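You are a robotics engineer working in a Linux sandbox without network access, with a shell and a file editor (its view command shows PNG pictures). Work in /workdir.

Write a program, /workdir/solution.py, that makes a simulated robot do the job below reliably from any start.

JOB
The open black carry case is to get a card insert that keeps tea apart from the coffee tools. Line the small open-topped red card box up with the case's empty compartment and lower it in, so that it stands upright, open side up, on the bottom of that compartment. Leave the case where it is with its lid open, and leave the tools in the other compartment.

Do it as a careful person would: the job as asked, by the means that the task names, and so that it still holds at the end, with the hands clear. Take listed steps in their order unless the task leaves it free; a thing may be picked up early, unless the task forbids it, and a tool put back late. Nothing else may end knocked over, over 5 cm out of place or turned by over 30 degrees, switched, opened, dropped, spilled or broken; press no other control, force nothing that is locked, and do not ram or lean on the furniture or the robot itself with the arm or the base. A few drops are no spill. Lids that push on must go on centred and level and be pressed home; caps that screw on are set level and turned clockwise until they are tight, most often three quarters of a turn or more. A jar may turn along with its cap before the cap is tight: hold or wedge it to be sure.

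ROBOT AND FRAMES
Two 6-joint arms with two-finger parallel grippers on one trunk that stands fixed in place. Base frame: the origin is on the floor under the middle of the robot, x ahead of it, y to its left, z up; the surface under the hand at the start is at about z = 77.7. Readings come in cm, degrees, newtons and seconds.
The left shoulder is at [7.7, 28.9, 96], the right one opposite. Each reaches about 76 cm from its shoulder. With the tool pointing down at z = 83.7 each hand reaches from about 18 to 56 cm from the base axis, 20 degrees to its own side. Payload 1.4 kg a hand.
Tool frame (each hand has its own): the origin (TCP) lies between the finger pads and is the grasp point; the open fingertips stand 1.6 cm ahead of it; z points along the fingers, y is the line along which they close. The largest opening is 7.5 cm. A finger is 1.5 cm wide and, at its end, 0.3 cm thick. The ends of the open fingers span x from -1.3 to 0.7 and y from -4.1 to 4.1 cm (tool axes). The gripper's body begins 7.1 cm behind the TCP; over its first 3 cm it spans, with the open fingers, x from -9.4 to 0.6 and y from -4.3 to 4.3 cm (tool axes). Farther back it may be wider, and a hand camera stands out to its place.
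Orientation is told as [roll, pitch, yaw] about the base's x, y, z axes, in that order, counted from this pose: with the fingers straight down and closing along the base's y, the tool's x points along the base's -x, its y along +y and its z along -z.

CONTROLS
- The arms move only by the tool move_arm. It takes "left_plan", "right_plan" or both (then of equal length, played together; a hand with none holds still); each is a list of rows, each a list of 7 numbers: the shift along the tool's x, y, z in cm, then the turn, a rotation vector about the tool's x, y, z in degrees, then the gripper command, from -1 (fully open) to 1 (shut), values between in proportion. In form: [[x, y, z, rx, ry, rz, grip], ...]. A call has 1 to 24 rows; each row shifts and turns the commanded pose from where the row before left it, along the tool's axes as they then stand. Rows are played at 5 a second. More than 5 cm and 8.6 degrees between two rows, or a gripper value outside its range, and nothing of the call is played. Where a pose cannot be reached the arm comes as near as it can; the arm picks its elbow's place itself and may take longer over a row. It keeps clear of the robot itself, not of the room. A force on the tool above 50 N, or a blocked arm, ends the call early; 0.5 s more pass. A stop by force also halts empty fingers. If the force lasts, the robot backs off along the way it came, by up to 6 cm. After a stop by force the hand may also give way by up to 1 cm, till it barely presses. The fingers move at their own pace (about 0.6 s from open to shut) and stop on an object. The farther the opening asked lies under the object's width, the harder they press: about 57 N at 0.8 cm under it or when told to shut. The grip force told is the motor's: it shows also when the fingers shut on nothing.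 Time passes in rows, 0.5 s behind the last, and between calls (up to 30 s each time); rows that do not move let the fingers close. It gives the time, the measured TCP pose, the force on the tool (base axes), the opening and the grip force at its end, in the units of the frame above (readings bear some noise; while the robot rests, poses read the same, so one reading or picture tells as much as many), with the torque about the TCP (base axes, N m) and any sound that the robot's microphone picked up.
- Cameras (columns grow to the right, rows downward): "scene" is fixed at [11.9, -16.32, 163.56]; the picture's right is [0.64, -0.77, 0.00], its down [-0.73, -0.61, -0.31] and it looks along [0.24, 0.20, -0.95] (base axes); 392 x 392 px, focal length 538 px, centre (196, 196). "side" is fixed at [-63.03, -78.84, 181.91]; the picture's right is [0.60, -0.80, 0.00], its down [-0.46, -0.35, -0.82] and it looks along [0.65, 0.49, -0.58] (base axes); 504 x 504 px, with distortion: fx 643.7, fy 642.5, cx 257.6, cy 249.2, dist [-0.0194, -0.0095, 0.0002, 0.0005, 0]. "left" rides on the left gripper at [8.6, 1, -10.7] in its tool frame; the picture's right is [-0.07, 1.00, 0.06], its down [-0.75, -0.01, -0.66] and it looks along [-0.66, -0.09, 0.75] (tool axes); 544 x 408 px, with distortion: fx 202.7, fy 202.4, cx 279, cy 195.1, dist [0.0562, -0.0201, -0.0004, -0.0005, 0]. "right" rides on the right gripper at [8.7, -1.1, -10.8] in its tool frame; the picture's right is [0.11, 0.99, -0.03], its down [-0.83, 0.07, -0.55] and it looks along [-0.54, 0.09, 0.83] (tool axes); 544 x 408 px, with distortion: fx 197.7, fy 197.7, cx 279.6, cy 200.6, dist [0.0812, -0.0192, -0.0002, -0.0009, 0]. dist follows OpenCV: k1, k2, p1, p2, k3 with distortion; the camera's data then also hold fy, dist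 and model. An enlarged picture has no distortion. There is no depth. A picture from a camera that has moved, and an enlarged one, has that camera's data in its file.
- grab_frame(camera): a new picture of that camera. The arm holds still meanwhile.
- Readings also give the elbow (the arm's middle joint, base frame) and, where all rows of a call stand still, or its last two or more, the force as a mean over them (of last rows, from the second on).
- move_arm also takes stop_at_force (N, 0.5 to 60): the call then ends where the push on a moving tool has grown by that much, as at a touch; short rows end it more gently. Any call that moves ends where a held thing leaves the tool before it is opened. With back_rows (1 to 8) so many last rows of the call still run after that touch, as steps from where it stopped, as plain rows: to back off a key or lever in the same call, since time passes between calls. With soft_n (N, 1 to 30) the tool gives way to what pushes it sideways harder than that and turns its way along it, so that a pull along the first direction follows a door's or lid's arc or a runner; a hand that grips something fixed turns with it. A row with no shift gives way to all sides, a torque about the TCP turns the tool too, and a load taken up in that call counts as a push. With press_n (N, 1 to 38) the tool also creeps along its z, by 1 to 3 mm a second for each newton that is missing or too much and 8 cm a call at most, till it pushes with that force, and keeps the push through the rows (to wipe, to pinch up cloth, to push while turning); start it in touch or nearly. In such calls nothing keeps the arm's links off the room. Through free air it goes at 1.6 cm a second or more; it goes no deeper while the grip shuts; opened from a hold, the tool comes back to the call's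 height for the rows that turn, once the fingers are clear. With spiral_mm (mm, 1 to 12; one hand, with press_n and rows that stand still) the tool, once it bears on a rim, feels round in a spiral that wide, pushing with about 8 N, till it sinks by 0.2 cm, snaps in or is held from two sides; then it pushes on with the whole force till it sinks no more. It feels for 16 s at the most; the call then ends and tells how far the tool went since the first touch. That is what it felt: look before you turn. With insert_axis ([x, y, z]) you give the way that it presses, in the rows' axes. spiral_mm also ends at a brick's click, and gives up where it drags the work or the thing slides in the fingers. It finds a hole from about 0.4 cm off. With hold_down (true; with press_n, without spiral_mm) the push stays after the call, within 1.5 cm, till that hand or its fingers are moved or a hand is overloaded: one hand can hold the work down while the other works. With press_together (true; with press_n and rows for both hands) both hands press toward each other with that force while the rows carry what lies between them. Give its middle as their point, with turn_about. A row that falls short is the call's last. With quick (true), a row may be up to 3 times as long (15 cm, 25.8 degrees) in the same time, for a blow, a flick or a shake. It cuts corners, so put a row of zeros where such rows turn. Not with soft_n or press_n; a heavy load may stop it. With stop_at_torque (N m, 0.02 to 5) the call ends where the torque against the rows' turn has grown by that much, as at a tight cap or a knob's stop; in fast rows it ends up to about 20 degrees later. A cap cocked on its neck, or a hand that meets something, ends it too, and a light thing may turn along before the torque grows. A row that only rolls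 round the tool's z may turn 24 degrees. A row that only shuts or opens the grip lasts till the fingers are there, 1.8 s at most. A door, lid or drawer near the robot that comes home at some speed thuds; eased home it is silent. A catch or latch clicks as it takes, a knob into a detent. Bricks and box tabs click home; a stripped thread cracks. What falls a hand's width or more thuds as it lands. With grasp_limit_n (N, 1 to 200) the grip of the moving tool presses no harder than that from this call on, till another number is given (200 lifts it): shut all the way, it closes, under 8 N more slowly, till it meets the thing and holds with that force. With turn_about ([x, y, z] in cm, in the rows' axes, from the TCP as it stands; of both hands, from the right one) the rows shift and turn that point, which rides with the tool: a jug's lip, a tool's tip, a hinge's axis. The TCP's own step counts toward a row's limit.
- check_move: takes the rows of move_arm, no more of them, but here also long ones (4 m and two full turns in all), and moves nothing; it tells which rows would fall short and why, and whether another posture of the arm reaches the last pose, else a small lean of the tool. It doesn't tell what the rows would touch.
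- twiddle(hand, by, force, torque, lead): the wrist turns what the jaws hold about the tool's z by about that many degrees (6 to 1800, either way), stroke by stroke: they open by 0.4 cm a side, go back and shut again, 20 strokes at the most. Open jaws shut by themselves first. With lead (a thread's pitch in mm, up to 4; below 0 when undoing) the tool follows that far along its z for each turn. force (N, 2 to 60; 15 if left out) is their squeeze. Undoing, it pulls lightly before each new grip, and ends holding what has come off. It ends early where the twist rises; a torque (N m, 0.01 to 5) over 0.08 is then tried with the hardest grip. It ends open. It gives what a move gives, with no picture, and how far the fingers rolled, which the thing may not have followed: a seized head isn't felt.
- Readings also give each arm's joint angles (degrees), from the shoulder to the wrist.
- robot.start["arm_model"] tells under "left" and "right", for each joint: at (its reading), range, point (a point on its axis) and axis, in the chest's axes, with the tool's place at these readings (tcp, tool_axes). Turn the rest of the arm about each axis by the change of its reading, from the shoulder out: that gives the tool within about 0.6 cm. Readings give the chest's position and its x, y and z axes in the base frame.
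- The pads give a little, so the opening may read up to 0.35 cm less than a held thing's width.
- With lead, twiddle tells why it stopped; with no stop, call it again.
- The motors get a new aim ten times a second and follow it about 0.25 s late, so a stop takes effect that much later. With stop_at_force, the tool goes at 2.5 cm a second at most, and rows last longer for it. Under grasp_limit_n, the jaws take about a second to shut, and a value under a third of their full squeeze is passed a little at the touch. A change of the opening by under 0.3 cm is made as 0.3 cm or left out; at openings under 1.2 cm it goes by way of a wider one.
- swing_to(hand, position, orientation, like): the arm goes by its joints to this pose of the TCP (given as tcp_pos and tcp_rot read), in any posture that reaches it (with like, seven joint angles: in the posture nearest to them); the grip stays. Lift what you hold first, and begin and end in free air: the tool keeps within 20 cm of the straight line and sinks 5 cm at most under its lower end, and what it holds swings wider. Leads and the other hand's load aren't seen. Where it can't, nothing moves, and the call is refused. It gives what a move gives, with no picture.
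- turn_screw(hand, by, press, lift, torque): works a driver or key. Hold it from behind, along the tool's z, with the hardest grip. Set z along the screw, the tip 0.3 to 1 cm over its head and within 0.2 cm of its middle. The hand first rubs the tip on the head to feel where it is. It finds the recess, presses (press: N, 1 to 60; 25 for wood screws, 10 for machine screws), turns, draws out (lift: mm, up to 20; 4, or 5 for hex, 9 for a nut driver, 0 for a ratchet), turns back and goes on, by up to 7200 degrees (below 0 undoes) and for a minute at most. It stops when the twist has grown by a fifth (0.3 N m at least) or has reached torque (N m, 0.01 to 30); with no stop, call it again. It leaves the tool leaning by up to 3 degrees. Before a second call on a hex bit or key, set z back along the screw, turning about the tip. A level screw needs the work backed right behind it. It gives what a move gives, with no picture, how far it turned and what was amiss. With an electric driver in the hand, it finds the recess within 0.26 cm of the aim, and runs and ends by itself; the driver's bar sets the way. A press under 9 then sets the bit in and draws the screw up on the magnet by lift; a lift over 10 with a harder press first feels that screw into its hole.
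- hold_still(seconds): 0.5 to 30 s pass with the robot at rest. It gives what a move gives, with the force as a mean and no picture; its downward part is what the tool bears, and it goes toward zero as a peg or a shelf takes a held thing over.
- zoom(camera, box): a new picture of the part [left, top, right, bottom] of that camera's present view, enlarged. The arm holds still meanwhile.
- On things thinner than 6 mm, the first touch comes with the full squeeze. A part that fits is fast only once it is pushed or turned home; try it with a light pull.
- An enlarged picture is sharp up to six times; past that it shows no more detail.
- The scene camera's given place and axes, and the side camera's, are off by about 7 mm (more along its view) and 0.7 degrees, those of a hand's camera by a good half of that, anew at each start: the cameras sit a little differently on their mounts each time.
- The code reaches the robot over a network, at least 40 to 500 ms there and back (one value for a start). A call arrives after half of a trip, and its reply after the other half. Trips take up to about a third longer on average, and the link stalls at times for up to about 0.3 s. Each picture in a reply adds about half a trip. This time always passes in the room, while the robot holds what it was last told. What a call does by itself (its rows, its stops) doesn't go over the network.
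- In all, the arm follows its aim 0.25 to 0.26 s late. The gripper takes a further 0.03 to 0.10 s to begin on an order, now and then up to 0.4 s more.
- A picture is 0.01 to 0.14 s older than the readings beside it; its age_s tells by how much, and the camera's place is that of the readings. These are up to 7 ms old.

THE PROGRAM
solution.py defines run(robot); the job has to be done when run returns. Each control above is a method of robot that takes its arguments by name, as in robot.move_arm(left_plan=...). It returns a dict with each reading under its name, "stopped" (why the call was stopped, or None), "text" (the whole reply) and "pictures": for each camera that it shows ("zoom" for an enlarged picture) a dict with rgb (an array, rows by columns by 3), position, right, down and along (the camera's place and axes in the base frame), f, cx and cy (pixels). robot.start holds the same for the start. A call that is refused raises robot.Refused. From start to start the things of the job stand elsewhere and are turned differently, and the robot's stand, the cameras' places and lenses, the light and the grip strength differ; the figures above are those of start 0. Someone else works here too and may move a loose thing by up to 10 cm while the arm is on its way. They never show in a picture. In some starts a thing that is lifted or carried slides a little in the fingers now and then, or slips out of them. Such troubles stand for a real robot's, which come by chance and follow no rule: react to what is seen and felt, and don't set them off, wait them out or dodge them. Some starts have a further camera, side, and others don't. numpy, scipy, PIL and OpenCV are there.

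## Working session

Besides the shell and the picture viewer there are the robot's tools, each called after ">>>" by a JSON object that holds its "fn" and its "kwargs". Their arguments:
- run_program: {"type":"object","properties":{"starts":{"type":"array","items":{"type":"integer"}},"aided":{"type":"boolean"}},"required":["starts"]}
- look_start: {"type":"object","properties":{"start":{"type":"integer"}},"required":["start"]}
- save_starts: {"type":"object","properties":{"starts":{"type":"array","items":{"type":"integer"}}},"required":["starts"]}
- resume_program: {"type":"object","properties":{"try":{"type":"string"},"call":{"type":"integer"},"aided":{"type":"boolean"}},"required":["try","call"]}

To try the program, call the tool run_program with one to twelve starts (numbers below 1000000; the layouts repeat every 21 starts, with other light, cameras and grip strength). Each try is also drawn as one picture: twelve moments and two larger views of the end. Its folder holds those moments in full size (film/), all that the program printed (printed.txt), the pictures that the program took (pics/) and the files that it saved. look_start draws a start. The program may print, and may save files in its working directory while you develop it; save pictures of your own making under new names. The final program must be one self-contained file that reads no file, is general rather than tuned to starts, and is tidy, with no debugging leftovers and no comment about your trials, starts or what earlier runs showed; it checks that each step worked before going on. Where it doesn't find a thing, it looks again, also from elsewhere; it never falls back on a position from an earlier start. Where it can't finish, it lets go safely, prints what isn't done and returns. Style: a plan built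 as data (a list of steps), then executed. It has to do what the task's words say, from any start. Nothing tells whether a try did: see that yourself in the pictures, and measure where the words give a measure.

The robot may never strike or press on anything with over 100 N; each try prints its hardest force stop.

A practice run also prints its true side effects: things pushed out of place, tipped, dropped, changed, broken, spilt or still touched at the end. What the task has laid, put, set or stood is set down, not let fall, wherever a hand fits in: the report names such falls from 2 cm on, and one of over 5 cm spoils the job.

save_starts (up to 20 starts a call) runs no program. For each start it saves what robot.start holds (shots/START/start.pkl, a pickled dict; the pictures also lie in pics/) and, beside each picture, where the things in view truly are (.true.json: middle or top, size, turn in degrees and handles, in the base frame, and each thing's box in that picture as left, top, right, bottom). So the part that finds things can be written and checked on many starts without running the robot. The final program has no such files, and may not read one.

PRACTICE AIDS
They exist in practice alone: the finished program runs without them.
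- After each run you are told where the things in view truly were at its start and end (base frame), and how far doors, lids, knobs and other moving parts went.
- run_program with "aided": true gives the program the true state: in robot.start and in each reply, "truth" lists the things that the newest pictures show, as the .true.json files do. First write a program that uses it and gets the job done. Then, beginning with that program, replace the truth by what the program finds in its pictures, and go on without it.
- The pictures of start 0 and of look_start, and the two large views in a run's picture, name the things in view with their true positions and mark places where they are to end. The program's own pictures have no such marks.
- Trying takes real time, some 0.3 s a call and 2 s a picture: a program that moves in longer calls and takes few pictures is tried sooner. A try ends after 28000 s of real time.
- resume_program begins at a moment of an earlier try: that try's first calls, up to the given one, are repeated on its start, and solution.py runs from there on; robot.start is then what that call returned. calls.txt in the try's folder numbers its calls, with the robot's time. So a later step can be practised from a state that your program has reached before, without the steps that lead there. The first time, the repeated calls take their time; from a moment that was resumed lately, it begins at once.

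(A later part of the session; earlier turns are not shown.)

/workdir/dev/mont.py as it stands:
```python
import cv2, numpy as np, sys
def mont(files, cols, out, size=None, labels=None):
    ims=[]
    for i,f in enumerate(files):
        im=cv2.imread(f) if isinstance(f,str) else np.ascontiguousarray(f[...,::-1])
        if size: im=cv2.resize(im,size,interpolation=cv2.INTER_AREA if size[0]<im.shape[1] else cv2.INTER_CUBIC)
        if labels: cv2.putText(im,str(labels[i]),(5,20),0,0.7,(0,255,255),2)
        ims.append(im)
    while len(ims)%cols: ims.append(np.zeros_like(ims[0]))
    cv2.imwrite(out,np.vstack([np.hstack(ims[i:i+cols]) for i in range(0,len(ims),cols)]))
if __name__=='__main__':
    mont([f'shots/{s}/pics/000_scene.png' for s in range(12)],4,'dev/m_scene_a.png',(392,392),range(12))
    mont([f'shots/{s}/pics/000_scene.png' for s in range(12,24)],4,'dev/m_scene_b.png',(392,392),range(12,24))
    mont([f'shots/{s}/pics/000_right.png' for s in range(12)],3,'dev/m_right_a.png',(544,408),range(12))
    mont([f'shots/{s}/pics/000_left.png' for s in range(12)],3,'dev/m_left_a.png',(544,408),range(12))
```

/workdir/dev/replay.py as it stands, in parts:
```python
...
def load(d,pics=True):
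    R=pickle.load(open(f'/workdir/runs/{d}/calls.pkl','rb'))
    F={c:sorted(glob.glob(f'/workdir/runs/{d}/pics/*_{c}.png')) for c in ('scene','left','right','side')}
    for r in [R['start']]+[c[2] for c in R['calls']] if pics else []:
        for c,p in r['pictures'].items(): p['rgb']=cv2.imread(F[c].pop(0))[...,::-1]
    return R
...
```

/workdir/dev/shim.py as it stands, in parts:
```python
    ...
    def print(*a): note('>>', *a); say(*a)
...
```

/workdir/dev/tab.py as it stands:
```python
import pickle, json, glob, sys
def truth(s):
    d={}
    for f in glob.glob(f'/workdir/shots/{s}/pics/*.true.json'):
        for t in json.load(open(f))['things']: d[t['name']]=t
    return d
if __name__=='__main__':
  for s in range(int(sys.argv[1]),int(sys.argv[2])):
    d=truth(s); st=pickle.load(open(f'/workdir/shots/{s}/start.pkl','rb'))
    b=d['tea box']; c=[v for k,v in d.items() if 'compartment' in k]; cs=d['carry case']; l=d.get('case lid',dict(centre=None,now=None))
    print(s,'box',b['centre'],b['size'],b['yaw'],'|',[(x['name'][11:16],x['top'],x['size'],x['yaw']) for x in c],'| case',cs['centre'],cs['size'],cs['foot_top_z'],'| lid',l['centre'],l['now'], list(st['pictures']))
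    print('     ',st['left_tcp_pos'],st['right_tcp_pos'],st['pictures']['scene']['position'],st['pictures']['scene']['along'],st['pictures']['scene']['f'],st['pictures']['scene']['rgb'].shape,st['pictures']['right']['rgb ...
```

>>> {"fn": "run_program", "kwargs": {"starts": [111,112,113,114,115,116,117,118,119,120]}}

```text
start 111: the program ran to its end; ended at 104 s after 67 calls; force stops 0; side effects: none; picture: runs/019_start111/film.png
truly, at the start (base frame, cm): tea box middle [42.1, -4.6, 73.6], turned -40.0 degrees; carry case right compartment top [54.5, 14.0, 70.7], turned -99.0 degrees; zip slider middle [46.8, 33.5, 74.2], slid to 21.59 (shut 0.0, open 21.6); coffee scoop middle [53.1, 28.6, 71.7], turned -92.0 degrees; carry case middle [55.6, 21.2, 72.4], turned -99.0 degrees; dosing funnel middle [60.0, 28.0, 72.2], turned -97.0 degrees; lid middle [44.8, 46.8, 79.2], turned -98.0 degrees; orange marmalade jar middle [44.8, 46.8, 74.8], turned -98.0 degrees; case lid middle [70.5, 18.8, 83.7], turned to 105.0 degrees (shut 0.0, open 105.0); steel milk jug middle [53.6, -23.0, 74.9], turned -74.0 degrees; dial middle [66.0, 45.9, 74.4], turned to 0.0 degrees (shut 0.0, open 355.0); kitchen timer middle [66.0, 45.9, 71.6], turned -84.0 degrees; sponge middle [58.1, 55.9, 71.5]; press lever middle [68.5, -27.9, 92.9], turned to -0.0 degrees (shut 0.0, open 110.0); press piston middle [71.4, -21.8, 85.9], slid to -0.0 (shut -0.1, open 8.0); brew cylinder middle [71.3, -22.1, 84.7], turned -116.0 degrees
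truly, at the end (base frame, cm): tea box middle [54.5, 14.1, 74.4], turned -9.0 degrees; carry case right compartment top [54.5, 14.0, 70.7], turned -99.0 degrees; lid middle [44.8, 46.8, 79.2], turned -98.0 degrees; zip slider middle [46.8, 33.5, 74.2], slid to 21.59 (shut 0.0, open 21.6); orange marmalade jar middle [44.8, 46.8, 74.8], turned -98.0 degrees
truly, parts that move: zip slider slides from 0 (shut) to 216 (open) mm: 215.9 at the start, 215.9 to 215.9 on the way, 215.9 at the end; case lid turns from 0 (shut) to 105 (open) degrees: 105 at the start, 105 to 105 on the way, 105 at the end; dial turns from 0 (shut) to 355 (open) degrees: 0 at the start, 0 to 0 on the way, 0 at the end; press lever turns from 0 (shut) to 110 (open) degrees: -0 at the start, -0 to -0 on the way, -0 at the end; press piston slides from -1 (shut) to 80 (open) mm: -0 at the start, -0 to -0 on the way, -0 at the end; mill crank turns from 0 (shut) to 360 (open) degrees: -0 at the start, -0 to -0 on the way, -0 at the end
Done: the box stands upright in the empty compartment.

start 112: the program ran to its end; ended at 119 s after 62 calls; force stops 0; side effects: none; picture: runs/019_start112/film.png
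truly, at the start (base frame, cm): tea box middle [45.0, -12.6, 74.4], turned 73.0 degrees; carry case right compartment top [51.8, 15.5, 71.5], turned -52.0 degrees; zip slider middle [32.0, 23.3, 75.0], slid to 21.9 (shut 0.0, open 21.9); glass carafe middle [48.2, -40.2, 78.8], turned -111.0 degrees; press lever middle [65.8, -23.6, 94.0], turned to -0.0 degrees (shut 0.0, open 110.0); coffee scoop middle [40.0, 24.5, 72.6], turned -45.0 degrees; press piston middle [68.6, -17.3, 86.9], slid to -0.0 (shut -0.1, open 8.1); brew cylinder middle [68.4, -17.6, 85.6], turned -114.0 degrees; carry case middle [47.3, 21.3, 73.1], turned -52.0 degrees; filter basket middle [67.6, -15.4, 81.7], turned 118.0 degrees; dosing funnel middle [45.3, 29.3, 73.1], turned -50.0 degrees; lever espresso press middle [66.9, -21.4, 83.7], turned -114.0 degrees; cut glass bowl middle [67.7, -17.4, 74.3], turned -86.0 degrees; case lid middle [59.4, 30.6, 84.6], turned to 105.0 degrees (shut 0.0, open 105.0); rubber cup pad middle [68.3, -18.0, 71.5], turned -114.0 degrees; steel dosing cup middle [67.5, -41.0, 74.7], turned -75.0 degrees
truly, at the end (base frame, cm): tea box middle [51.5, 15.6, 75.2], turned -143.0 degrees; carry case right compartment top [51.8, 15.5, 71.5], turned -52.0 degrees; zip slider middle [32.0, 23.3, 75.0], slid to 21.9 (shut 0.0, open 21.9); coffee scoop middle [40.0, 24.5, 72.6], turned -45.0 degrees; glass carafe middle [48.2, -40.2, 78.8], turned -111.0 degrees; case lid middle [59.4, 30.6, 84.6], turned to 105.0 degrees (shut 0.0, open 105.0); press lever middle [65.8, -23.6, 94.0], turned to -0.0 degrees (shut 0.0, open 110.0); dosing funnel middle [45.3, 29.3, 73.1], turned -50.0 degrees
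truly, parts that move: zip slider slides from 0 (shut) to 219 (open) mm: 219 at the start, 219 to 219 on the way, 219 at the end; press lever turns from 0 (shut) to 110 (open) degrees: -0 at the start, -0 to -0 on the way, -0 at the end; press piston slides from -1 (shut) to 81 (open) mm: -0 at the start, -0 to -0 on the way, -0 at the end; case lid turns from 0 (shut) to 105 (open) degrees: 105 at the start, 105 to 105 on the way, 105 at the end; mill crank turns from 0 (shut) to 360 (open) degrees: -0 at the start, -0 to -0 on the way, -0 at the end
Done: the box stands upright in the empty compartment.

start 113: the program ran to its end; ended at 152 s after 107 calls; force stops 0; side effects: none; picture: runs/019_start113/film.png
truly, at the start (base frame, cm): tea box middle [33.5, -16.8, 84.0], turned -42.0 degrees; carry case right compartment top [55.0, -6.4, 88.0], turned -78.0 degrees; steel milk jug middle [39.6, 53.8, 85.9], turned -64.0 degrees; glass carafe middle [49.4, -52.3, 88.9], turned -70.0 degrees; coffee scoop middle [53.4, -12.7, 81.0], turned 131.0 degrees; zip slider middle [43.2, -11.9, 108.8], slid to 24.88 (shut 0.0, open 25.0); case lid middle [62.3, -20.5, 96.4], turned to 44.5 degrees (shut 0.0, open 105.0); dial middle [61.2, 56.4, 84.9], turned to 0.0 degrees (shut 0.0, open 355.0); carry case middle [55.2, -8.2, 96.4], turned -78.0 degrees; kitchen timer middle [61.2, 56.4, 81.6], turned -34.0 degrees; water jug middle [73.2, 39.4, 91.1], turned 171.0 degrees; sponge middle [52.9, 70.4, 81.5]; long spoon middle [48.8, -62.7, 80.4], turned -42.0 degrees; press lever middle [71.0, -26.4, 106.2], turned to -0.0 degrees (shut 0.0, open 110.0); rubber cup pad middle [73.6, -19.9, 80.6], turned -112.0 degrees; filter basket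 middle [72.9, -16.8, 92.3], turned 116.0 degrees
truly, at the end (base frame, cm): tea box middle [33.5, -16.8, 84.0], turned -42.0 degrees; carry case right compartment top [55.0, -6.4, 88.0], turned -78.0 degrees; zip slider middle [43.2, -11.9, 108.8], slid to 24.88 (shut 0.0, open 25.0); carry case middle [55.2, -8.2, 96.4], turned -78.0 degrees; case lid middle [62.3, -20.5, 96.4], turned to 44.5 degrees (shut 0.0, open 105.0); steel milk jug middle [39.6, 53.8, 85.9], turned -64.0 degrees; glass carafe middle [49.4, -52.3, 88.9], turned -70.0 degrees; press lever middle [71.0, -26.4, 106.2], turned to -0.0 degrees (shut 0.0, open 110.0); coffee scoop middle [53.4, -12.7, 81.0], turned 131.0 degrees
truly, parts that move: zip slider slides from 0 (shut) to 250 (open) mm: 248.8 at the start, 248.8 to 248.8 on the way, 248.8 at the end; case lid turns from 0 (shut) to 105 (open) degrees: 44.5 at the start, 44.5 to 44.5 on the way, 44.5 at the end; dial turns from 0 (shut) to 355 (open) degrees: 0 at the start, 0 to 0 on the way, 0 at the end; press lever turns from 0 (shut) to 110 (open) degrees: -0 at the start, -0 to -0 on the way, -0 at the end; press piston slides from -1 (shut) to 93 (open) mm: -0 at the start, -0 to -0 on the way, -0 at the end
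Could not find the case: it shows from nowhere.
Could not find the case: it shows from nowhere.
Could not find the case: it shows from nowhere.
Could not find the case: it shows from nowhere.
Could not find the case: it shows from nowhere.
Could not find the case: it shows from nowhere.
Could not find the case: it shows from nowhere.
Not done: the box does not stand in the empty compartment.

start 114: the program ran to its end; ended at 100 s after 64 calls; force stops 0; side effects: none; picture: runs/019_start114/film.png
truly, at the start (base frame, cm): tea box middle [42.6, -12.7, 71.9], turned -97.0 degrees; carry case right compartment top [50.4, 2.7, 69.0], turned -101.0 degrees; zip slider middle [43.4, 22.2, 72.4], slid to 21.39 (shut 0.0, open 21.4); coffee scoop middle [49.4, 17.1, 70.0], turned -93.0 degrees; carry case middle [51.8, 9.8, 70.6], turned -101.0 degrees; dosing funnel middle [56.3, 16.4, 70.6], turned -98.0 degrees; case lid middle [66.4, 7.0, 81.8], turned to 105.0 degrees (shut 0.0, open 105.0); steel milk jug middle [48.9, 41.8, 73.3], turned 82.0 degrees; press lever middle [61.5, -41.0, 91.0], turned to -0.0 degrees (shut 0.0, open 110.0); press piston middle [65.3, -35.5, 84.1], slid to -0.0 (shut -0.1, open 7.9); brew cylinder middle [65.1, -35.8, 82.9], turned -125.0 degrees; filter basket middle [64.7, -33.5, 79.0], turned 107.0 degrees; glass carafe middle [42.1, -53.9, 76.2], turned -65.0 degrees; lever espresso press middle [62.9, -39.1, 80.9], turned -125.0 degrees; dial middle [69.2, 29.2, 72.7], turned to 0.0 degrees (shut 0.0, open 355.0); cut glass bowl middle [64.5, -35.4, 71.8], turned -97.0 degrees
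truly, at the end (base frame, cm): tea box middle [50.6, 2.5, 72.6], turned -10.0 degrees; carry case right compartment top [50.4, 2.7, 69.0], turned -101.0 degrees; press lever middle [61.5, -41.0, 91.0], turned to -0.0 degrees (shut 0.0, open 110.0); zip slider middle [43.4, 22.2, 72.4], slid to 21.39 (shut 0.0, open 21.4)
truly, parts that move: zip slider slides from 0 (shut) to 214 (open) mm: 213.9 at the start, 213.9 to 213.9 on the way, 213.9 at the end; case lid turns from 0 (shut) to 105 (open) degrees: 105 at the start, 105 to 105 on the way, 105 at the end; press lever turns from 0 (shut) to 110 (open) degrees: -0 at the start, -0 to -0 on the way, -0 at the end; press piston slides from -1 (shut) to 79 (open) mm: -0 at the start, -0 to -0 on the way, -0 at the end; dial turns from 0 (shut) to 355 (open) degrees: 0 at the start, 0 to 0 on the way, 0 at the end; mill crank turns from 0 (shut) to 360 (open) degrees: -0 at the start, -0 to -0 on the way, -0 at the end
Done: the box stands upright in the empty compartment.

start 115: the program ran to its end; ended at 143 s after 98 calls; force stops 0; side effects: none; picture: runs/019_start115/film.png
truly, at the start (base frame, cm): tea box middle [44.8, -19.9, 80.9], turned 147.0 degrees; carry case right compartment top [53.3, 2.7, 77.7], turned -82.0 degrees; zip slider middle [38.7, 20.7, 81.5], slid to 23.86 (shut 0.0, open 23.9); coffee scoop middle [46.9, 17.5, 78.9], turned -74.0 degrees; carry case middle [52.1, 10.6, 79.5], turned -82.0 degrees; dosing funnel middle [54.5, 19.3, 79.6], turned -79.0 degrees; cast iron weight middle [42.8, -43.7, 84.1], turned 116.0 degrees; glass carafe middle [50.4, -58.3, 85.7], turned -48.0 degrees; case lid middle [68.6, 13.0, 92.0], turned to 105.0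 degrees (shut 0.0, open 105.0); golden syrup bottle flip lid middle [41.3, 43.1, 93.7], turned to -0.0 degrees (shut 0.0, open 150.0); golden syrup bottle middle [41.3, 43.0, 85.1], turned 147.0 degrees; tamping mat middle [42.3, -77.7, 77.1], turned -102.0 degrees; long spoon middle [42.7, -71.6, 77.6], turned -52.0 degrees; coffee tamper middle [44.0, -79.9, 79.3], turned -92.0 degrees; coffee leveller middle [40.7, -84.0, 79.3], turned -92.0 degrees
truly, at the end (base frame, cm): tea box middle [53.6, 3.0, 81.7], turned -171.0 degrees; carry case right compartment top [53.3, 2.7, 77.7], turned -82.0 degrees; golden syrup bottle flip lid middle [41.3, 43.1, 93.7], turned to -0.0 degrees (shut 0.0, open 150.0); zip slider middle [38.7, 20.7, 81.5], slid to 23.86 (shut 0.0, open 23.9); golden syrup bottle middle [41.3, 43.0, 85.1], turned 147.0 degrees; cast iron weight middle [42.8, -43.7, 84.1], turned 116.0 degrees; coffee scoop middle [46.9, 17.5, 78.9], turned -74.0 degrees; press lever middle [68.4, -38.3, 102.2], turned to -0.0 degrees (shut 0.0, open 110.0); dosing funnel middle [54.5, 19.3, 79.6], turned -79.0 degrees
truly, parts that move: zip slider slides from 0 (shut) to 239 (open) mm: 238.6 at the start, 238.6 to 238.6 on the way, 238.6 at the end; case lid turns from 0 (shut) to 105 (open) degrees: 105 at the start, 105 to 105 on the way, 105 at the end; golden syrup bottle flip lid turns from 0 (shut) to 150 (open) degrees: -0 at the start, -0 to -0 on the way, -0 at the end; press lever turns from 0 (shut) to 110 (open) degrees: -0 at the start, -0 to -0 on the way, -0 at the end; press piston slides from -1 (shut) to 88 (open) mm: -0 at the start, -0 to -0 on the way, -0 at the end; mill crank turns from 0 (shut) to 360 (open) degrees: -0 at the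 start, -0 to -0 on the way, -0 at the end
Could not carry the box over: stopped in row 19 (right hand): the held thing left the tool; the commanded pose is now the measured one.
Done: the box stands upright in the empty compartment.

start 116: the program ran to its end; ended at 192 s after 124 calls; force stops 0; side effects: none; picture: runs/019_start116/film.png
truly, at the start (base frame, cm): tea box middle [49.0, -11.8, 75.8], turned -89.0 degrees; carry case right compartment top [54.2, 9.4, 72.8], turned -75.0 degrees; golden syrup bottle flip lid middle [47.0, -36.4, 88.1], turned to -0.0 degrees (shut 0.0, open 150.0); zip slider middle [38.5, 24.7, 76.4], slid to 22.54 (shut 0.0, open 22.5); golden syrup bottle middle [47.0, -36.4, 79.8], turned -153.0 degrees; coffee scoop middle [46.6, 22.6, 73.9], turned -67.0 degrees; carry case middle [52.2, 16.7, 74.5], turned -75.0 degrees; dosing funnel middle [53.5, 25.1, 74.4], turned -72.0 degrees; glass carafe middle [54.4, -46.2, 80.3], turned -143.0 degrees; press lever middle [73.0, -27.7, 95.9], turned to -0.0 degrees (shut 0.0, open 110.0); press piston middle [76.3, -21.5, 88.6], slid to -0.0 (shut -0.1, open 8.4); brew cylinder middle [76.1, -21.8, 87.4], turned -117.0 degrees; case lid middle [67.4, 20.8, 86.3], turned to 105.0 degrees (shut 0.0, open 105.0); filter basket middle [75.4, -19.4, 83.3], turned 114.0 degrees; cut glass bowl middle [75.4, -21.5, 75.8], turned -90.0 degrees; lever espresso press middle [74.3, -25.5, 85.3], turned -118.0 degrees
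truly, at the end (base frame, cm): tea box middle [54.6, 9.5, 76.6], turned 15.0 degrees; carry case right compartment top [54.2, 9.4, 72.8], turned -75.0 degrees; golden syrup bottle flip lid middle [47.0, -36.4, 88.1], turned to -0.0 degrees (shut 0.0, open 150.0); zip slider middle [38.5, 24.7, 76.4], slid to 22.54 (shut 0.0, open 22.5); golden syrup bottle middle [47.0, -36.4, 79.8], turned -153.0 degrees; coffee scoop middle [46.6, 22.6, 73.9], turned -67.0 degrees
truly, parts that move: golden syrup bottle flip lid turns from 0 (shut) to 150 (open) degrees: -0 at the start, -0 to -0 on the way, -0 at the end; zip slider slides from 0 (shut) to 225 (open) mm: 225.4 at the start, 225.4 to 225.4 on the way, 225.4 at the end; press lever turns from 0 (shut) to 110 (open) degrees: -0 at the start, -0 to -0 on the way, -0 at the end; press piston slides from -1 (shut) to 84 (open) mm: -0 at the start, -0 to -0 on the way, -0 at the end; case lid turns from 0 (shut) to 105 (open) degrees: 105 at the start, 105 to 105 on the way, 105 at the end; mill crank turns from 0 (shut) to 360 (open) degrees: -0 at the start, -0 to -0 on the way, -0 at the end
Could not carry the box over: stopped in row 24 (left hand): the held thing left the tool; the commanded pose is now the measured one.
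Could not get a firm hold: the box has slid in the fingers.
Done: the box stands upright in the empty compartment.

start 117: the program ran to its end; ended at 100 s after 68 calls; force stops 0; side effects: none; picture: runs/019_start117/film.png
truly, at the start (base frame, cm): tea box middle [51.6, -14.4, 76.5], turned -115.0 degrees; carry case right compartment top [61.0, 7.2, 73.5], turned -5.0 degrees; glass carafe middle [50.2, -54.1, 81.0], turned -142.0 degrees; zip slider middle [41.2, -2.1, 77.0], slid to 22.51 (shut 0.0, open 22.5); tamping mat middle [42.7, -71.9, 72.8], turned -106.0 degrees; coffee tamper middle [44.1, -73.4, 75.2], turned -96.0 degrees; long spoon middle [43.5, -66.1, 73.3], turned -56.0 degrees; coffee scoop middle [46.0, 4.7, 74.6], turned 2.0 degrees; coffee leveller middle [40.7, -77.8, 74.7], turned -96.0 degrees; dosing funnel middle [46.0, 12.0, 75.1], turned -3.0 degrees; tumbler middle [52.9, -37.0, 77.3], turned 168.0 degrees; cream pot lid middle [61.8, -62.8, 76.4], turned -131.0 degrees; case lid middle [54.9, 23.6, 86.9], turned to 105.0 degrees (shut 0.0, open 105.0); cream pot middle [61.8, -62.8, 74.6], turned -131.0 degrees; carry case middle [53.4, 7.9, 75.2], turned -5.0 degrees; used tissue middle [35.8, -86.5, 73.5], its own corners [[42.3, -87.7, 73.0], [36.2, -81.8, 73.5], [29.5, -85.1, 72.7], [35.4, -90.8, 73.9]], 70% lying open
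truly, at the end (base frame, cm): tea box middle [61.2, 7.1, 77.2], turned -95.0 degrees; carry case right compartment top [61.0, 7.2, 73.5], turned -5.0 degrees; case lid middle [54.9, 23.6, 86.9], turned to 105.0 degrees (shut 0.0, open 105.0); tumbler middle [52.9, -37.0, 77.3], turned 168.0 degrees; dosing funnel middle [46.0, 12.0, 75.1], turned -3.0 degrees
truly, parts that move: zip slider slides from 0 (shut) to 225 (open) mm: 225.1 at the start, 225.1 to 225.1 on the way, 225.1 at the end; case lid turns from 0 (shut) to 105 (open) degrees: 105 at the start, 105 to 105 on the way, 105 at the end; press lever turns from 0 (shut) to 110 (open) degrees: -0 at the start, -0 to -0 on the way, -0 at the end; press piston slides from -1 (shut) to 83 (open) mm: -0 at the start, -0 to -0 on the way, -0 at the end; mill crank turns from 0 (shut) to 360 (open) degrees: -0 at the start, -0 to -0 on the way, -0 at the end
Done: the box stands upright in the empty compartment.

start 118: the program ran to its end; ended at 97 s after 66 calls; force stops 0; side effects: none; picture: runs/019_start118/film.png
truly, at the start (base frame, cm): tea box middle [42.5, -7.9, 73.4], turned -59.0 degrees; carry case right compartment top [44.0, 9.7, 70.5], turned -95.0 degrees; zip slider middle [34.8, 28.6, 74.0], slid to 21.58 (shut 0.0, open 21.6); carry case middle [44.6, 17.0, 72.2], turned -95.0 degrees; coffee scoop middle [41.4, 24.1, 71.6], turned -87.0 degrees; case lid middle [59.6, 15.7, 83.5], turned to 105.0 degrees (shut 0.0, open 105.0); dosing funnel middle [48.4, 24.1, 72.0], turned -92.0 degrees; lid middle [35.6, 50.0, 79.0], turned -93.0 degrees; press lever middle [69.5, -26.3, 92.7], turned to -0.0 degrees (shut 0.0, open 110.0); press piston middle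 [71.5, -19.9, 85.7], slid to -0.0 (shut -0.1, open 8.0); brew cylinder middle [71.4, -20.2, 84.5], turned -108.0 degrees; orange marmalade jar middle [35.6, 50.0, 74.6], turned -93.0 degrees
truly, at the end (base frame, cm): tea box middle [44.2, 9.5, 74.2], turned -4.0 degrees; carry case right compartment top [44.0, 9.7, 70.5], turned -95.0 degrees; zip slider middle [34.8, 28.6, 74.0], slid to 21.58 (shut 0.0, open 21.6); lid middle [35.6, 50.0, 79.0], turned -93.0 degrees; coffee scoop middle [41.4, 24.1, 71.6], turned -87.0 degrees; orange marmalade jar middle [35.6, 50.0, 74.6], turned -93.0 degrees; case lid middle [59.6, 15.7, 83.5], turned to 105.0 degrees (shut 0.0, open 105.0); dosing funnel middle [48.4, 24.1, 72.0], turned -92.0 degrees; carry case middle [44.6, 17.0, 72.2], turned -95.0 degrees
truly, parts that move: zip slider slides from 0 (shut) to 216 (open) mm: 215.8 at the start, 215.8 to 215.8 on the way, 215.8 at the end; case lid turns from 0 (shut) to 105 (open) degrees: 105 at the start, 105 to 105 on the way, 105 at the end; press lever turns from 0 (shut) to 110 (open) degrees: -0 at the start, -0 to -0 on the way, -0 at the end; press piston slides from -1 (shut) to 80 (open) mm: -0 at the start, -0 to -0 on the way, -0 at the end; mill crank turns from 0 (shut) to 360 (open) degrees: -0 at the start, -0 to -0 on the way, -0 at the end; dial turns from 0 (shut) to 355 (open) degrees: 0 at the start, 0 to 0 on the way, 0 at the end
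Done: the box stands upright in the empty compartment.

start 119: the program ran to its end; ended at 94 s after 61 calls; force stops 0; side effects: none; picture: runs/019_start119/film.png
truly, at the start (base frame, cm): tea box middle [37.0, -6.9, 76.9], turned -116.0 degrees; carry case right compartment top [61.4, 18.3, 73.9], turned 12.0 degrees; dosing funnel middle [45.7, 18.4, 75.5], turned 14.0 degrees; case lid middle [50.8, 32.0, 87.4], turned to 105.0 degrees (shut 0.0, open 105.0); coffee scoop middle [47.8, 11.4, 74.9], turned 19.0 degrees; zip slider middle [45.3, 3.5, 77.5], slid to 22.46 (shut 0.0, open 22.5); carry case middle [54.0, 16.7, 75.6], turned 12.0 degrees; steel milk jug middle [59.1, -8.9, 78.3], turned 53.0 degrees; dial middle [61.8, 39.7, 77.8], turned to 0.0 degrees (shut 0.0, open 355.0); press piston middle [67.2, -25.1, 89.7], slid to -0.0 (shut -0.1, open 8.3); press lever middle [63.7, -31.2, 97.0], turned to -0.0 degrees (shut 0.0, open 110.0); brew cylinder middle [67.0, -25.4, 88.4], turned -120.0 degrees; filter basket middle [66.4, -23.0, 84.4], turned 112.0 degrees; kitchen timer middle [61.8, 39.7, 74.8], turned -111.0 degrees; cut glass bowl middle [63.7, -28.2, 76.9], turned -74.0 degrees; lever espresso press middle [65.0, -29.0, 86.4], turned -121.0 degrees
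truly, at the end (base frame, cm): tea box middle [61.2, 18.4, 77.7], turned -78.0 degrees; carry case right compartment top [61.4, 18.3, 73.9], turned 12.0 degrees; case lid middle [50.8, 32.0, 87.4], turned to 105.0 degrees (shut 0.0, open 105.0); press lever middle [63.7, -31.2, 97.0], turned to -0.0 degrees (shut 0.0, open 110.0); dosing funnel middle [45.7, 18.4, 75.5], turned 14.0 degrees; glass carafe middle [50.4, -48.7, 81.4], turned -98.0 degrees; coffee scoop middle [47.8, 11.4, 74.9], turned 19.0 degrees
truly, parts that move: case lid turns from 0 (shut) to 105 (open) degrees: 105 at the start, 105 to 105 on the way, 105 at the end; zip slider slides from 0 (shut) to 225 (open) mm: 224.6 at the start, 224.6 to 224.6 on the way, 224.6 at the end; dial turns from 0 (shut) to 355 (open) degrees: 0 at the start, 0 to 0 on the way, 0 at the end; press piston slides from -1 (shut) to 83 (open) mm: -0 at the start, -0 to -0 on the way, -0 at the end; press lever turns from 0 (shut) to 110 (open) degrees: -0 at the start, -0 to -0 on the way, -0 at the end; mill crank turns from 0 (shut) to 360 (open) degrees: -0 at the start, -0 to -0 on the way, -0 at the end
Done: the box stands upright in the empty compartment.

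start 120: the program ran to its end; ended at 119 s after 77 calls; force stops 0; side effects: none; picture: runs/019_start120/film.png
truly, at the start (base frame, cm): tea box middle [46.3, -2.4, 81.1], turned 164.0 degrees; carry case right compartment top [44.0, 14.7, 77.9], turned -98.0 degrees; zip slider middle [35.2, 36.2, 81.7], slid to 24.01 (shut 0.0, open 24.0); coffee scoop middle [42.2, 30.8, 79.0], turned -91.0 degrees; carry case middle [45.2, 22.7, 79.7], turned -98.0 degrees; dosing funnel middle [50.0, 30.3, 79.6], turned -96.0 degrees; case lid middle [61.8, 20.2, 92.3], turned to 105.0 degrees (shut 0.0, open 105.0); lid middle [40.3, 55.5, 87.3], turned 126.0 degrees; dial middle [59.6, 43.2, 82.0], turned to 0.0 degrees (shut 0.0, open 355.0); orange marmalade jar middle [40.3, 55.5, 82.4], turned 126.0 degrees; glass carafe middle [57.5, -51.1, 85.9], turned -64.0 degrees; kitchen timer middle [59.6, 43.2, 78.8], turned -124.0 degrees; lid middle [54.3, -20.1, 97.8], turned 44.0 degrees; long life milk carton middle [54.3, -20.1, 87.5], turned 44.0 degrees; tamping mat middle [47.9, -73.7, 77.2], turned -96.0 degrees; long spoon middle [47.6, -67.4, 77.7], turned -46.0 degrees
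truly, at the end (base frame, cm): tea box middle [44.0, 14.9, 81.9], turned 172.0 degrees; carry case right compartment top [44.1, 14.7, 77.9], turned -98.0 degrees; lid middle [54.3, -20.1, 97.8], turned 44.0 degrees; zip slider middle [35.2, 36.2, 81.7], slid to 24.01 (shut 0.0, open 24.0); coffee scoop middle [42.2, 30.8, 79.0], turned -91.0 degrees; long life milk carton middle [54.3, -20.1, 87.5], turned 44.0 degrees; carry case middle [45.2, 22.7, 79.7], turned -98.0 degrees; lid middle [40.3, 55.5, 87.3], turned 126.0 degrees; dosing funnel middle [50.0, 30.3, 79.6], turned -96.0 degrees; case lid middle [61.8, 20.2, 92.3], turned to 105.0 degrees (shut 0.0, open 105.0); orange marmalade jar middle [40.3, 55.5, 82.4], turned 126.0 degrees; press lever middle [70.1, -31.6, 102.5], turned to -0.0 degrees (shut 0.0, open 110.0)
truly, parts that move: zip slider slides from 0 (shut) to 240 (open) mm: 240.1 at the start, 240.1 to 240.1 on the way, 240.1 at the end; case lid turns from 0 (shut) to 105 (open) degrees: 105 at the start, 105 to 105 on the way, 105 at the end; dial turns from 0 (shut) to 355 (open) degrees: 0 at the start, 0 to 0 on the way, 0 at the end; press lever turns from 0 (shut) to 110 (open) degrees: -0 at the start, -0 to -0 on the way, -0 at the end; mill crank turns from 0 (shut) to 360 (open) degrees: -0 at the start, -0 to -0 on the way, -0 at the end; press piston slides from -1 (shut) to 89 (open) mm: -0 at the start, -0 to -0 on the way, -0 at the end
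Could not line the fingers up with a wall of the box: the box is not where it was.
Done: the box stands upright in the empty compartment.
```

```bash
cd /workdir; ls runs/018_start109 runs/018_start109/film; ls runs/018_start109/pics | tr '\n' ' '
```

```text
runs/018_start109:
calls.txt
film
film.png
pics
printed.txt
solution.py

runs/018_start109/film:
00_0s.png
01_28s.png
02_37s.png
03_66s.png
04_73s.png
05_82s.png
06_94s.png
07_108s.png
08_115s.png
09_128s.png
10_139s.png
11_152s.png
000_left.json 000_left.png 000_right.json 000_right.png 000_scene.json 000_scene.png 000_side.json 000_side.png 004_scene.json 004_scene.png 005_left.json 005_left.png 006_right.json 006_right.png 010_scene.json 010_scene.png 011_left.json 011_left.png 012_right.json 012_right.png 019_scene.json 019_scene.png 020_left.json 020_left.png 021_right.json 021_right.png 025_scene.json 025_scene.png 026_left.json 026_left.png 027_right.json 027_right.png 033_scene.json 033_scene.png 034_left.json 034_left.png 035_right.json 035_right.png 039_scene.json 039_scene.png 040_left.json 040_left.png 041_right.json 041_right.png 049_scene.json 049_scene.png 050_left.json 050_left.png 051_right.json 051_right.png 055_scene.json 055_scene.png 056_left.json 056_left.png 057_right.json 057_right.png 062_scene.json 062_scene.png 063_left.json 063_left.png 064_right.json 064_right.png 069_scene.json 069_scene.png 070_left.json 070_left.png 071_right.json 071_right.png 079_scene.json 079_scene.png 080_left.json 080_left.png 081_right.json 081_right.png 084_scene.json 084_scene.png 085_left.json 085_left.png 086_right.json 086_right.png 090_scene.json 090_scene.png 091_left.json 091_left.png 092_right.json 092_right.png 
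```

View /workdir/runs/019_start113/film.png

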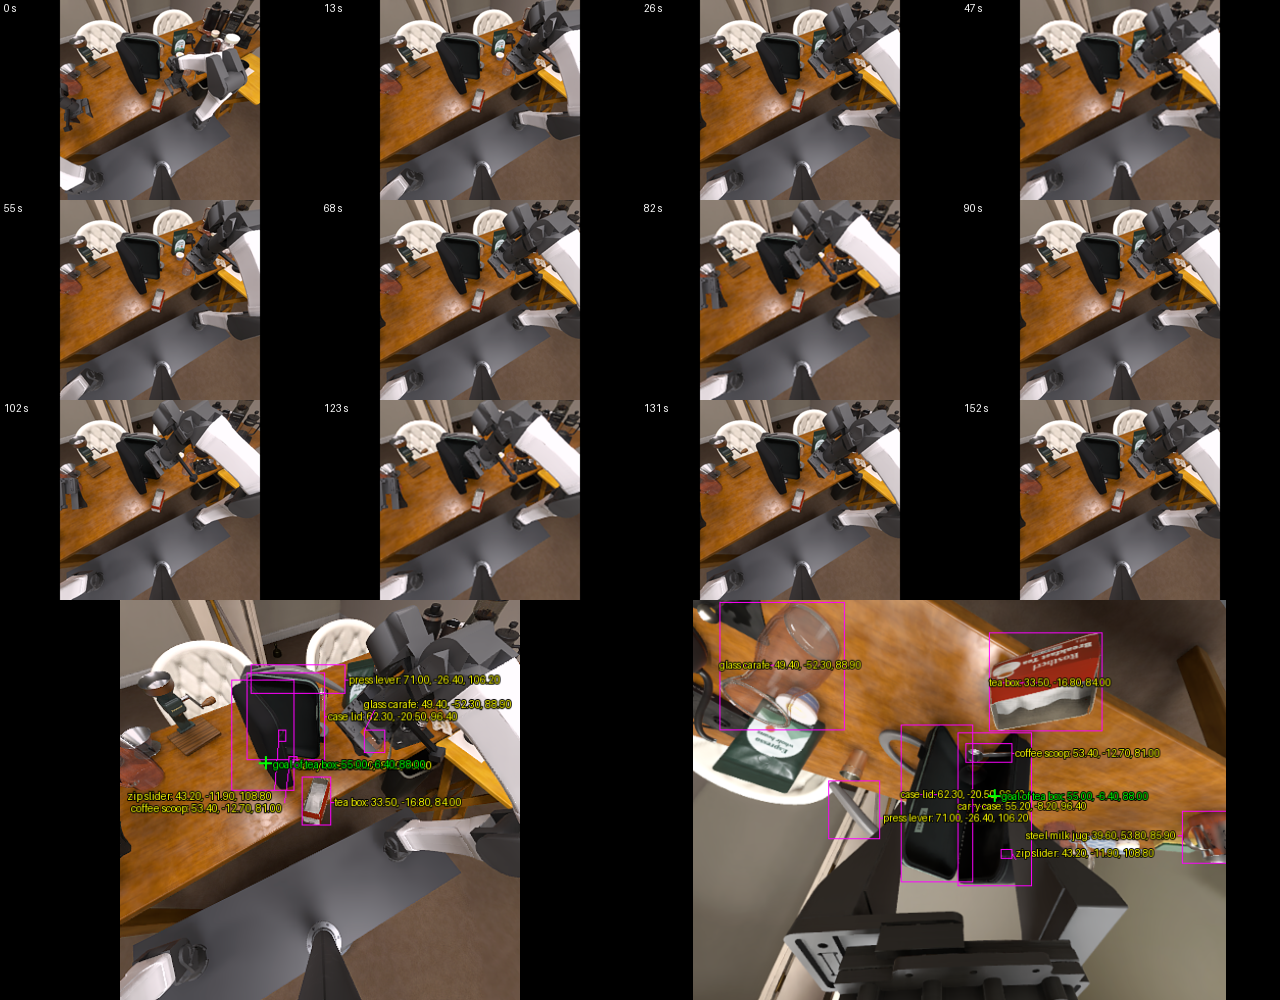

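```bash
cd /workdir && cp solution.py dev/solution_018.py
```

```text
(no output)
```

>>> {"fn": "save_starts", "kwargs": {"starts": [1016,1037,1058,1079,1100,1121,1142,1163,1184,1205,1028,1049,1070,1091,1112,1008,1029,1025,1046,1067]}}

```text
shots/1016: start.pkl, pics/000_scene.true.json, pics/000_right.true.json, pics/000_left.true.json, pics/000_side.true.json
shots/1037: start.pkl, pics/000_scene.true.json, pics/000_right.true.json, pics/000_left.true.json, pics/000_side.true.json
shots/1058: start.pkl, pics/000_scene.true.json, pics/000_right.true.json, pics/000_left.true.json, pics/000_side.true.json
shots/1079: start.pkl, pics/000_scene.true.json, pics/000_right.true.json, pics/000_left.true.json, pics/000_side.true.json
shots/1100: start.pkl, pics/000_scene.true.json, pics/000_right.true.json, pics/000_left.true.json, pics/000_side.true.json
shots/1121: start.pkl, pics/000_scene.true.json, pics/000_right.true.json, pics/000_left.true.json, pics/000_side.true.json
shots/1142: start.pkl, pics/000_scene.true.json, pics/000_right.true.json, pics/000_left.true.json, pics/000_side.true.json
shots/1163: start.pkl, pics/000_scene.true.json, pics/000_right.true.json, pics/000_left.true.json, pics/000_side.true.json
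shots/1184: start.pkl, pics/000_scene.true.json, pics/000_right.true.json, pics/000_left.true.json, pics/000_side.true.json
shots/1205: start.pkl, pics/000_scene.true.json, pics/000_right.true.json, pics/000_left.true.json, pics/000_side.true.json
shots/1028: start.pkl, pics/000_scene.true.json, pics/000_right.true.json, pics/000_left.true.json, pics/000_side.true.json
shots/1049: start.pkl, pics/000_scene.true.json, pics/000_right.true.json, pics/000_left.true.json, pics/000_side.true.json
shots/1070: start.pkl, pics/000_scene.true.json, pics/000_right.true.json, pics/000_left.true.json, pics/000_side.true.json
shots/1091: start.pkl, pics/000_scene.true.json, pics/000_right.true.json, pics/000_left.true.json, pics/000_side.true.json
shots/1112: start.pkl, pics/000_scene.true.json, pics/000_right.true.json, pics/000_left.true.json, pics/000_side.true.json
shots/1008: start.pkl, pics/000_scene.true.json, pics/000_right.true.json, pics/000_left.true.json, pics/000_side.true.json
shots/1029: start.pkl, pics/000_scene.true.json, pics/000_right.true.json, pics/000_left.true.json, pics/000_side.true.json
shots/1025: start.pkl, pics/000_scene.true.json, pics/000_right.true.json, pics/000_left.true.json, pics/000_side.true.json
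shots/1046: start.pkl, pics/000_scene.true.json, pics/000_right.true.json, pics/000_left.true.json, pics/000_side.true.json
shots/1067: start.pkl, pics/000_scene.true.json, pics/000_right.true.json, pics/000_left.true.json, pics/000_side.true.json
```

```bash
cd /workdir && cat > dev/t6.py <<'E'
import glob,json,collections
L=collections.defaultdict(lambda:collections.defaultdict(list))
for d in glob.glob('/workdir/shots/*'):
    k=int(d.split('/')[-1]); T={}
    for f in glob.glob(d+'/pics/*.true.json'):
        j=json.load(open(f)); j=j if isinstance(j,list) else next(v for v in j.values() if isinstance(v,list))
        T.update({t['name']:t for t in j})
    c,b=T.get('carry case'),T.get('tea box')
    key=(' case %.0f %.0f %.0f yaw %.0f s %.2f'%(*c['centre'],c['yaw'],c['size'][0]/31) if c else '?')+(' box %.0f %.0f yaw %.0f'%(*b['centre'][:2],b['yaw']) if b else '?')
    L[k%21][key].append(k)
for l in sorted(L):
    for key,ks in L[l].items(): print(l,key,sorted(ks))
E
python dev/t6.py; cat dev/common.py; cat dev/t3.py
```

```text
0  case 49 7 80 yaw -169 s 1.03 box 39 -22 yaw 52 [0, 21, 1008, 1029]
1  case 60 21 74 yaw -162 s 0.96 box 41 -10 yaw -77 [1, 22]
2  case 43 26 73 yaw -75 s 0.95 box 43 -8 yaw 103 [2, 23]
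3  case 54 25 74 yaw 18 s 0.95 box 49 -5 yaw -80 [3, 24]
4  case 57 16 74 yaw -166 s 0.96 box 41 -21 yaw -60 [4, 25]
5  case 53 20 73 yaw 13 s 0.95 box 55 -4 yaw -165 [5, 26]
6  case 56 21 72 yaw -99 s 0.93 box 42 -5 yaw -40 [6, 27]
7  case 47 21 73 yaw -52 s 0.95 box 45 -13 yaw 73 [7, 28]
8  case 43 -29 93 yaw -28 s 1.07 box 32 -18 yaw -77 [1142]
8  case 46 16 71 yaw 88 s 0.93 box 45 -15 yaw -67 [8, 29, 1016, 1037, 1079, 1100, 1121, 1163, 1205]
8  case 60 9 82 yaw -108 s 1.07 box 37 -16 yaw -48 [1058]
8  case 56 -8 96 yaw -75 s 1.07 box 35 -16 yaw -72 [1184]
9  case 52 10 71 yaw -101 s 0.92 box 43 -13 yaw -97 [9, 30]
10  case 52 11 80 yaw -82 s 1.03 box 45 -20 yaw 147 [10, 31]
11  case 52 17 74 yaw -75 s 0.97 box 49 -12 yaw -89 [11, 32]
12  case 53 8 75 yaw -5 s 0.97 box 52 -14 yaw -115 [12, 33]
13  case 45 17 72 yaw -95 s 0.93 box 42 -8 yaw -59 [13, 34]
14  case 54 17 76 yaw 12 s 0.97 box 37 -7 yaw -116 [14, 35]
15  case 45 23 80 yaw -98 s 1.04 box 46 -2 yaw 164 [15, 36]
16  case 62 21 81 yaw -103 s 1.04 box 52 -9 yaw -176 [16, 37]
17  case 42 30 82 yaw 0 s 1.05 box 39 4 yaw -56 [17, 38, 1025, 1046, 1067]
18  case 47 16 72 yaw 3 s 0.93 box 37 -10 yaw -53 [18, 39]
19  case 59 7 81 yaw 3 s 1.03 box 52 -14 yaw -145 [19]
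20  case 49 7 73 yaw 100 s 0.93 box 42 -22 yaw 116 [20, 1028, 1049, 1070, 1091, 1112]
import sys,pickle,time,glob,os
os.environ.setdefault('OPENBLAS_NUM_THREADS','1')
sys.path.insert(0,'/workdir/dev')
from tab import truth
from mont import mont
for _f in sorted(glob.glob('/workdir/src/[a-z]_*.py')): exec(compile(open(_f).read(),_f,'exec'))
np.set_printoptions(precision=2,suppress=True,linewidth=200)
def true_poses(d):
    c=d['carry case']; b=d['tea box']; s=c['size'][0]/31
    C=shift([*c['centre'][:2],c['foot_top_z'][0]])@turn(2,c['yaw']); B=shift([*b['centre'][:2],b['centre'][2]-3.9*s])@turn(2,b['yaw'])
    return Case(C,s),B
def start_of(k): return pickle.load(open(f'/workdir/shots/{k}/start.pkl','rb'))
def rec_of(k):
    return pickle.load(open(sorted(glob.glob(f'/workdir/runs/00[5-7]_start{k}/rec.pkl'))[-1],'rb'))
RECS=[0,1,4,8,12,16,19,20,23,27,31,35,38]
class Fake:
    def __init__(s,st): s.start=st
def overlay(est,view,x=None,edges=(),size=None,parts=None,crop=None):
    x=est.x if x is None else x
    K=2; im=cv2.resize(np.uint8(255*(np.clip(view.rgb,0,255)/255)**0.8),None,fx=K,fy=K,interpolation=cv2.INTER_CUBIC)
    pts=[]
    for part in parts or [p for t in est.known for p in PARTS[t]]:
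        o=est.outline(view,part,x); P=est.seen_from(view,part,x)
        a=view.pixels(place(P,o.points-o.along*o.lengths[:,None]*.35)); b=view.pixels(place(P,o.points+o.along*o.lengths[:,None]*.35))
        for i in np.flatnonzero(a[2]&b[2]):
            cv2.line(im,(int(a[0][i]*K*16)-8,int(a[1][i]*K*16)-8),(int(b[0][i]*K*16)-8,int(b[1][i]*K*16)-8),[(0,255,0),(0,255,255),(0,255,255),(0,0,255)][o.kinds[i]],1,cv2.LINE_AA,4); pts.append((a[0][i]*K,a[1][i]*K))
    if crop and pts:
        lo,hi=np.min(pts,0),np.max(pts,0); c=(lo+hi)/2; w=max(hi[0]-lo[0],(hi[1]-lo[1])*4/3)*crop+20
        im=cv2.getRectSubPix(im,(int(w),int(w*.75)),tuple(map(float,c)))
    return im
import sys; sys.path.insert(0,'/workdir/dev')
import common
from common import *
W=list(WALLS); out=[]
for k in range(40):
    st=start_of(k); b=Body(Fake(st)); case,B=true_poses(truth(k)); room=Room(case,[B[:3,3]]); offs=np.linspace(-1.6,1.6,5)
    seats=[case.seat(1,o) for o in offs]; o=f'{k}:'
    for w in W:
        common.WALLS[:]=[w]; g=choose_grasp(b.arms,room,B,seats,offs**2,[])
        t=turn(2,-w.heading)@g.tool
        o+=' %s%.0f/%.0f'%(g.hand[0],g.cost,np.degrees(np.arcsin(t[0,2])))+('o' if t[0,3]<-1.8 else '')
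    out.append(o)
print(' | '.join(out))
```

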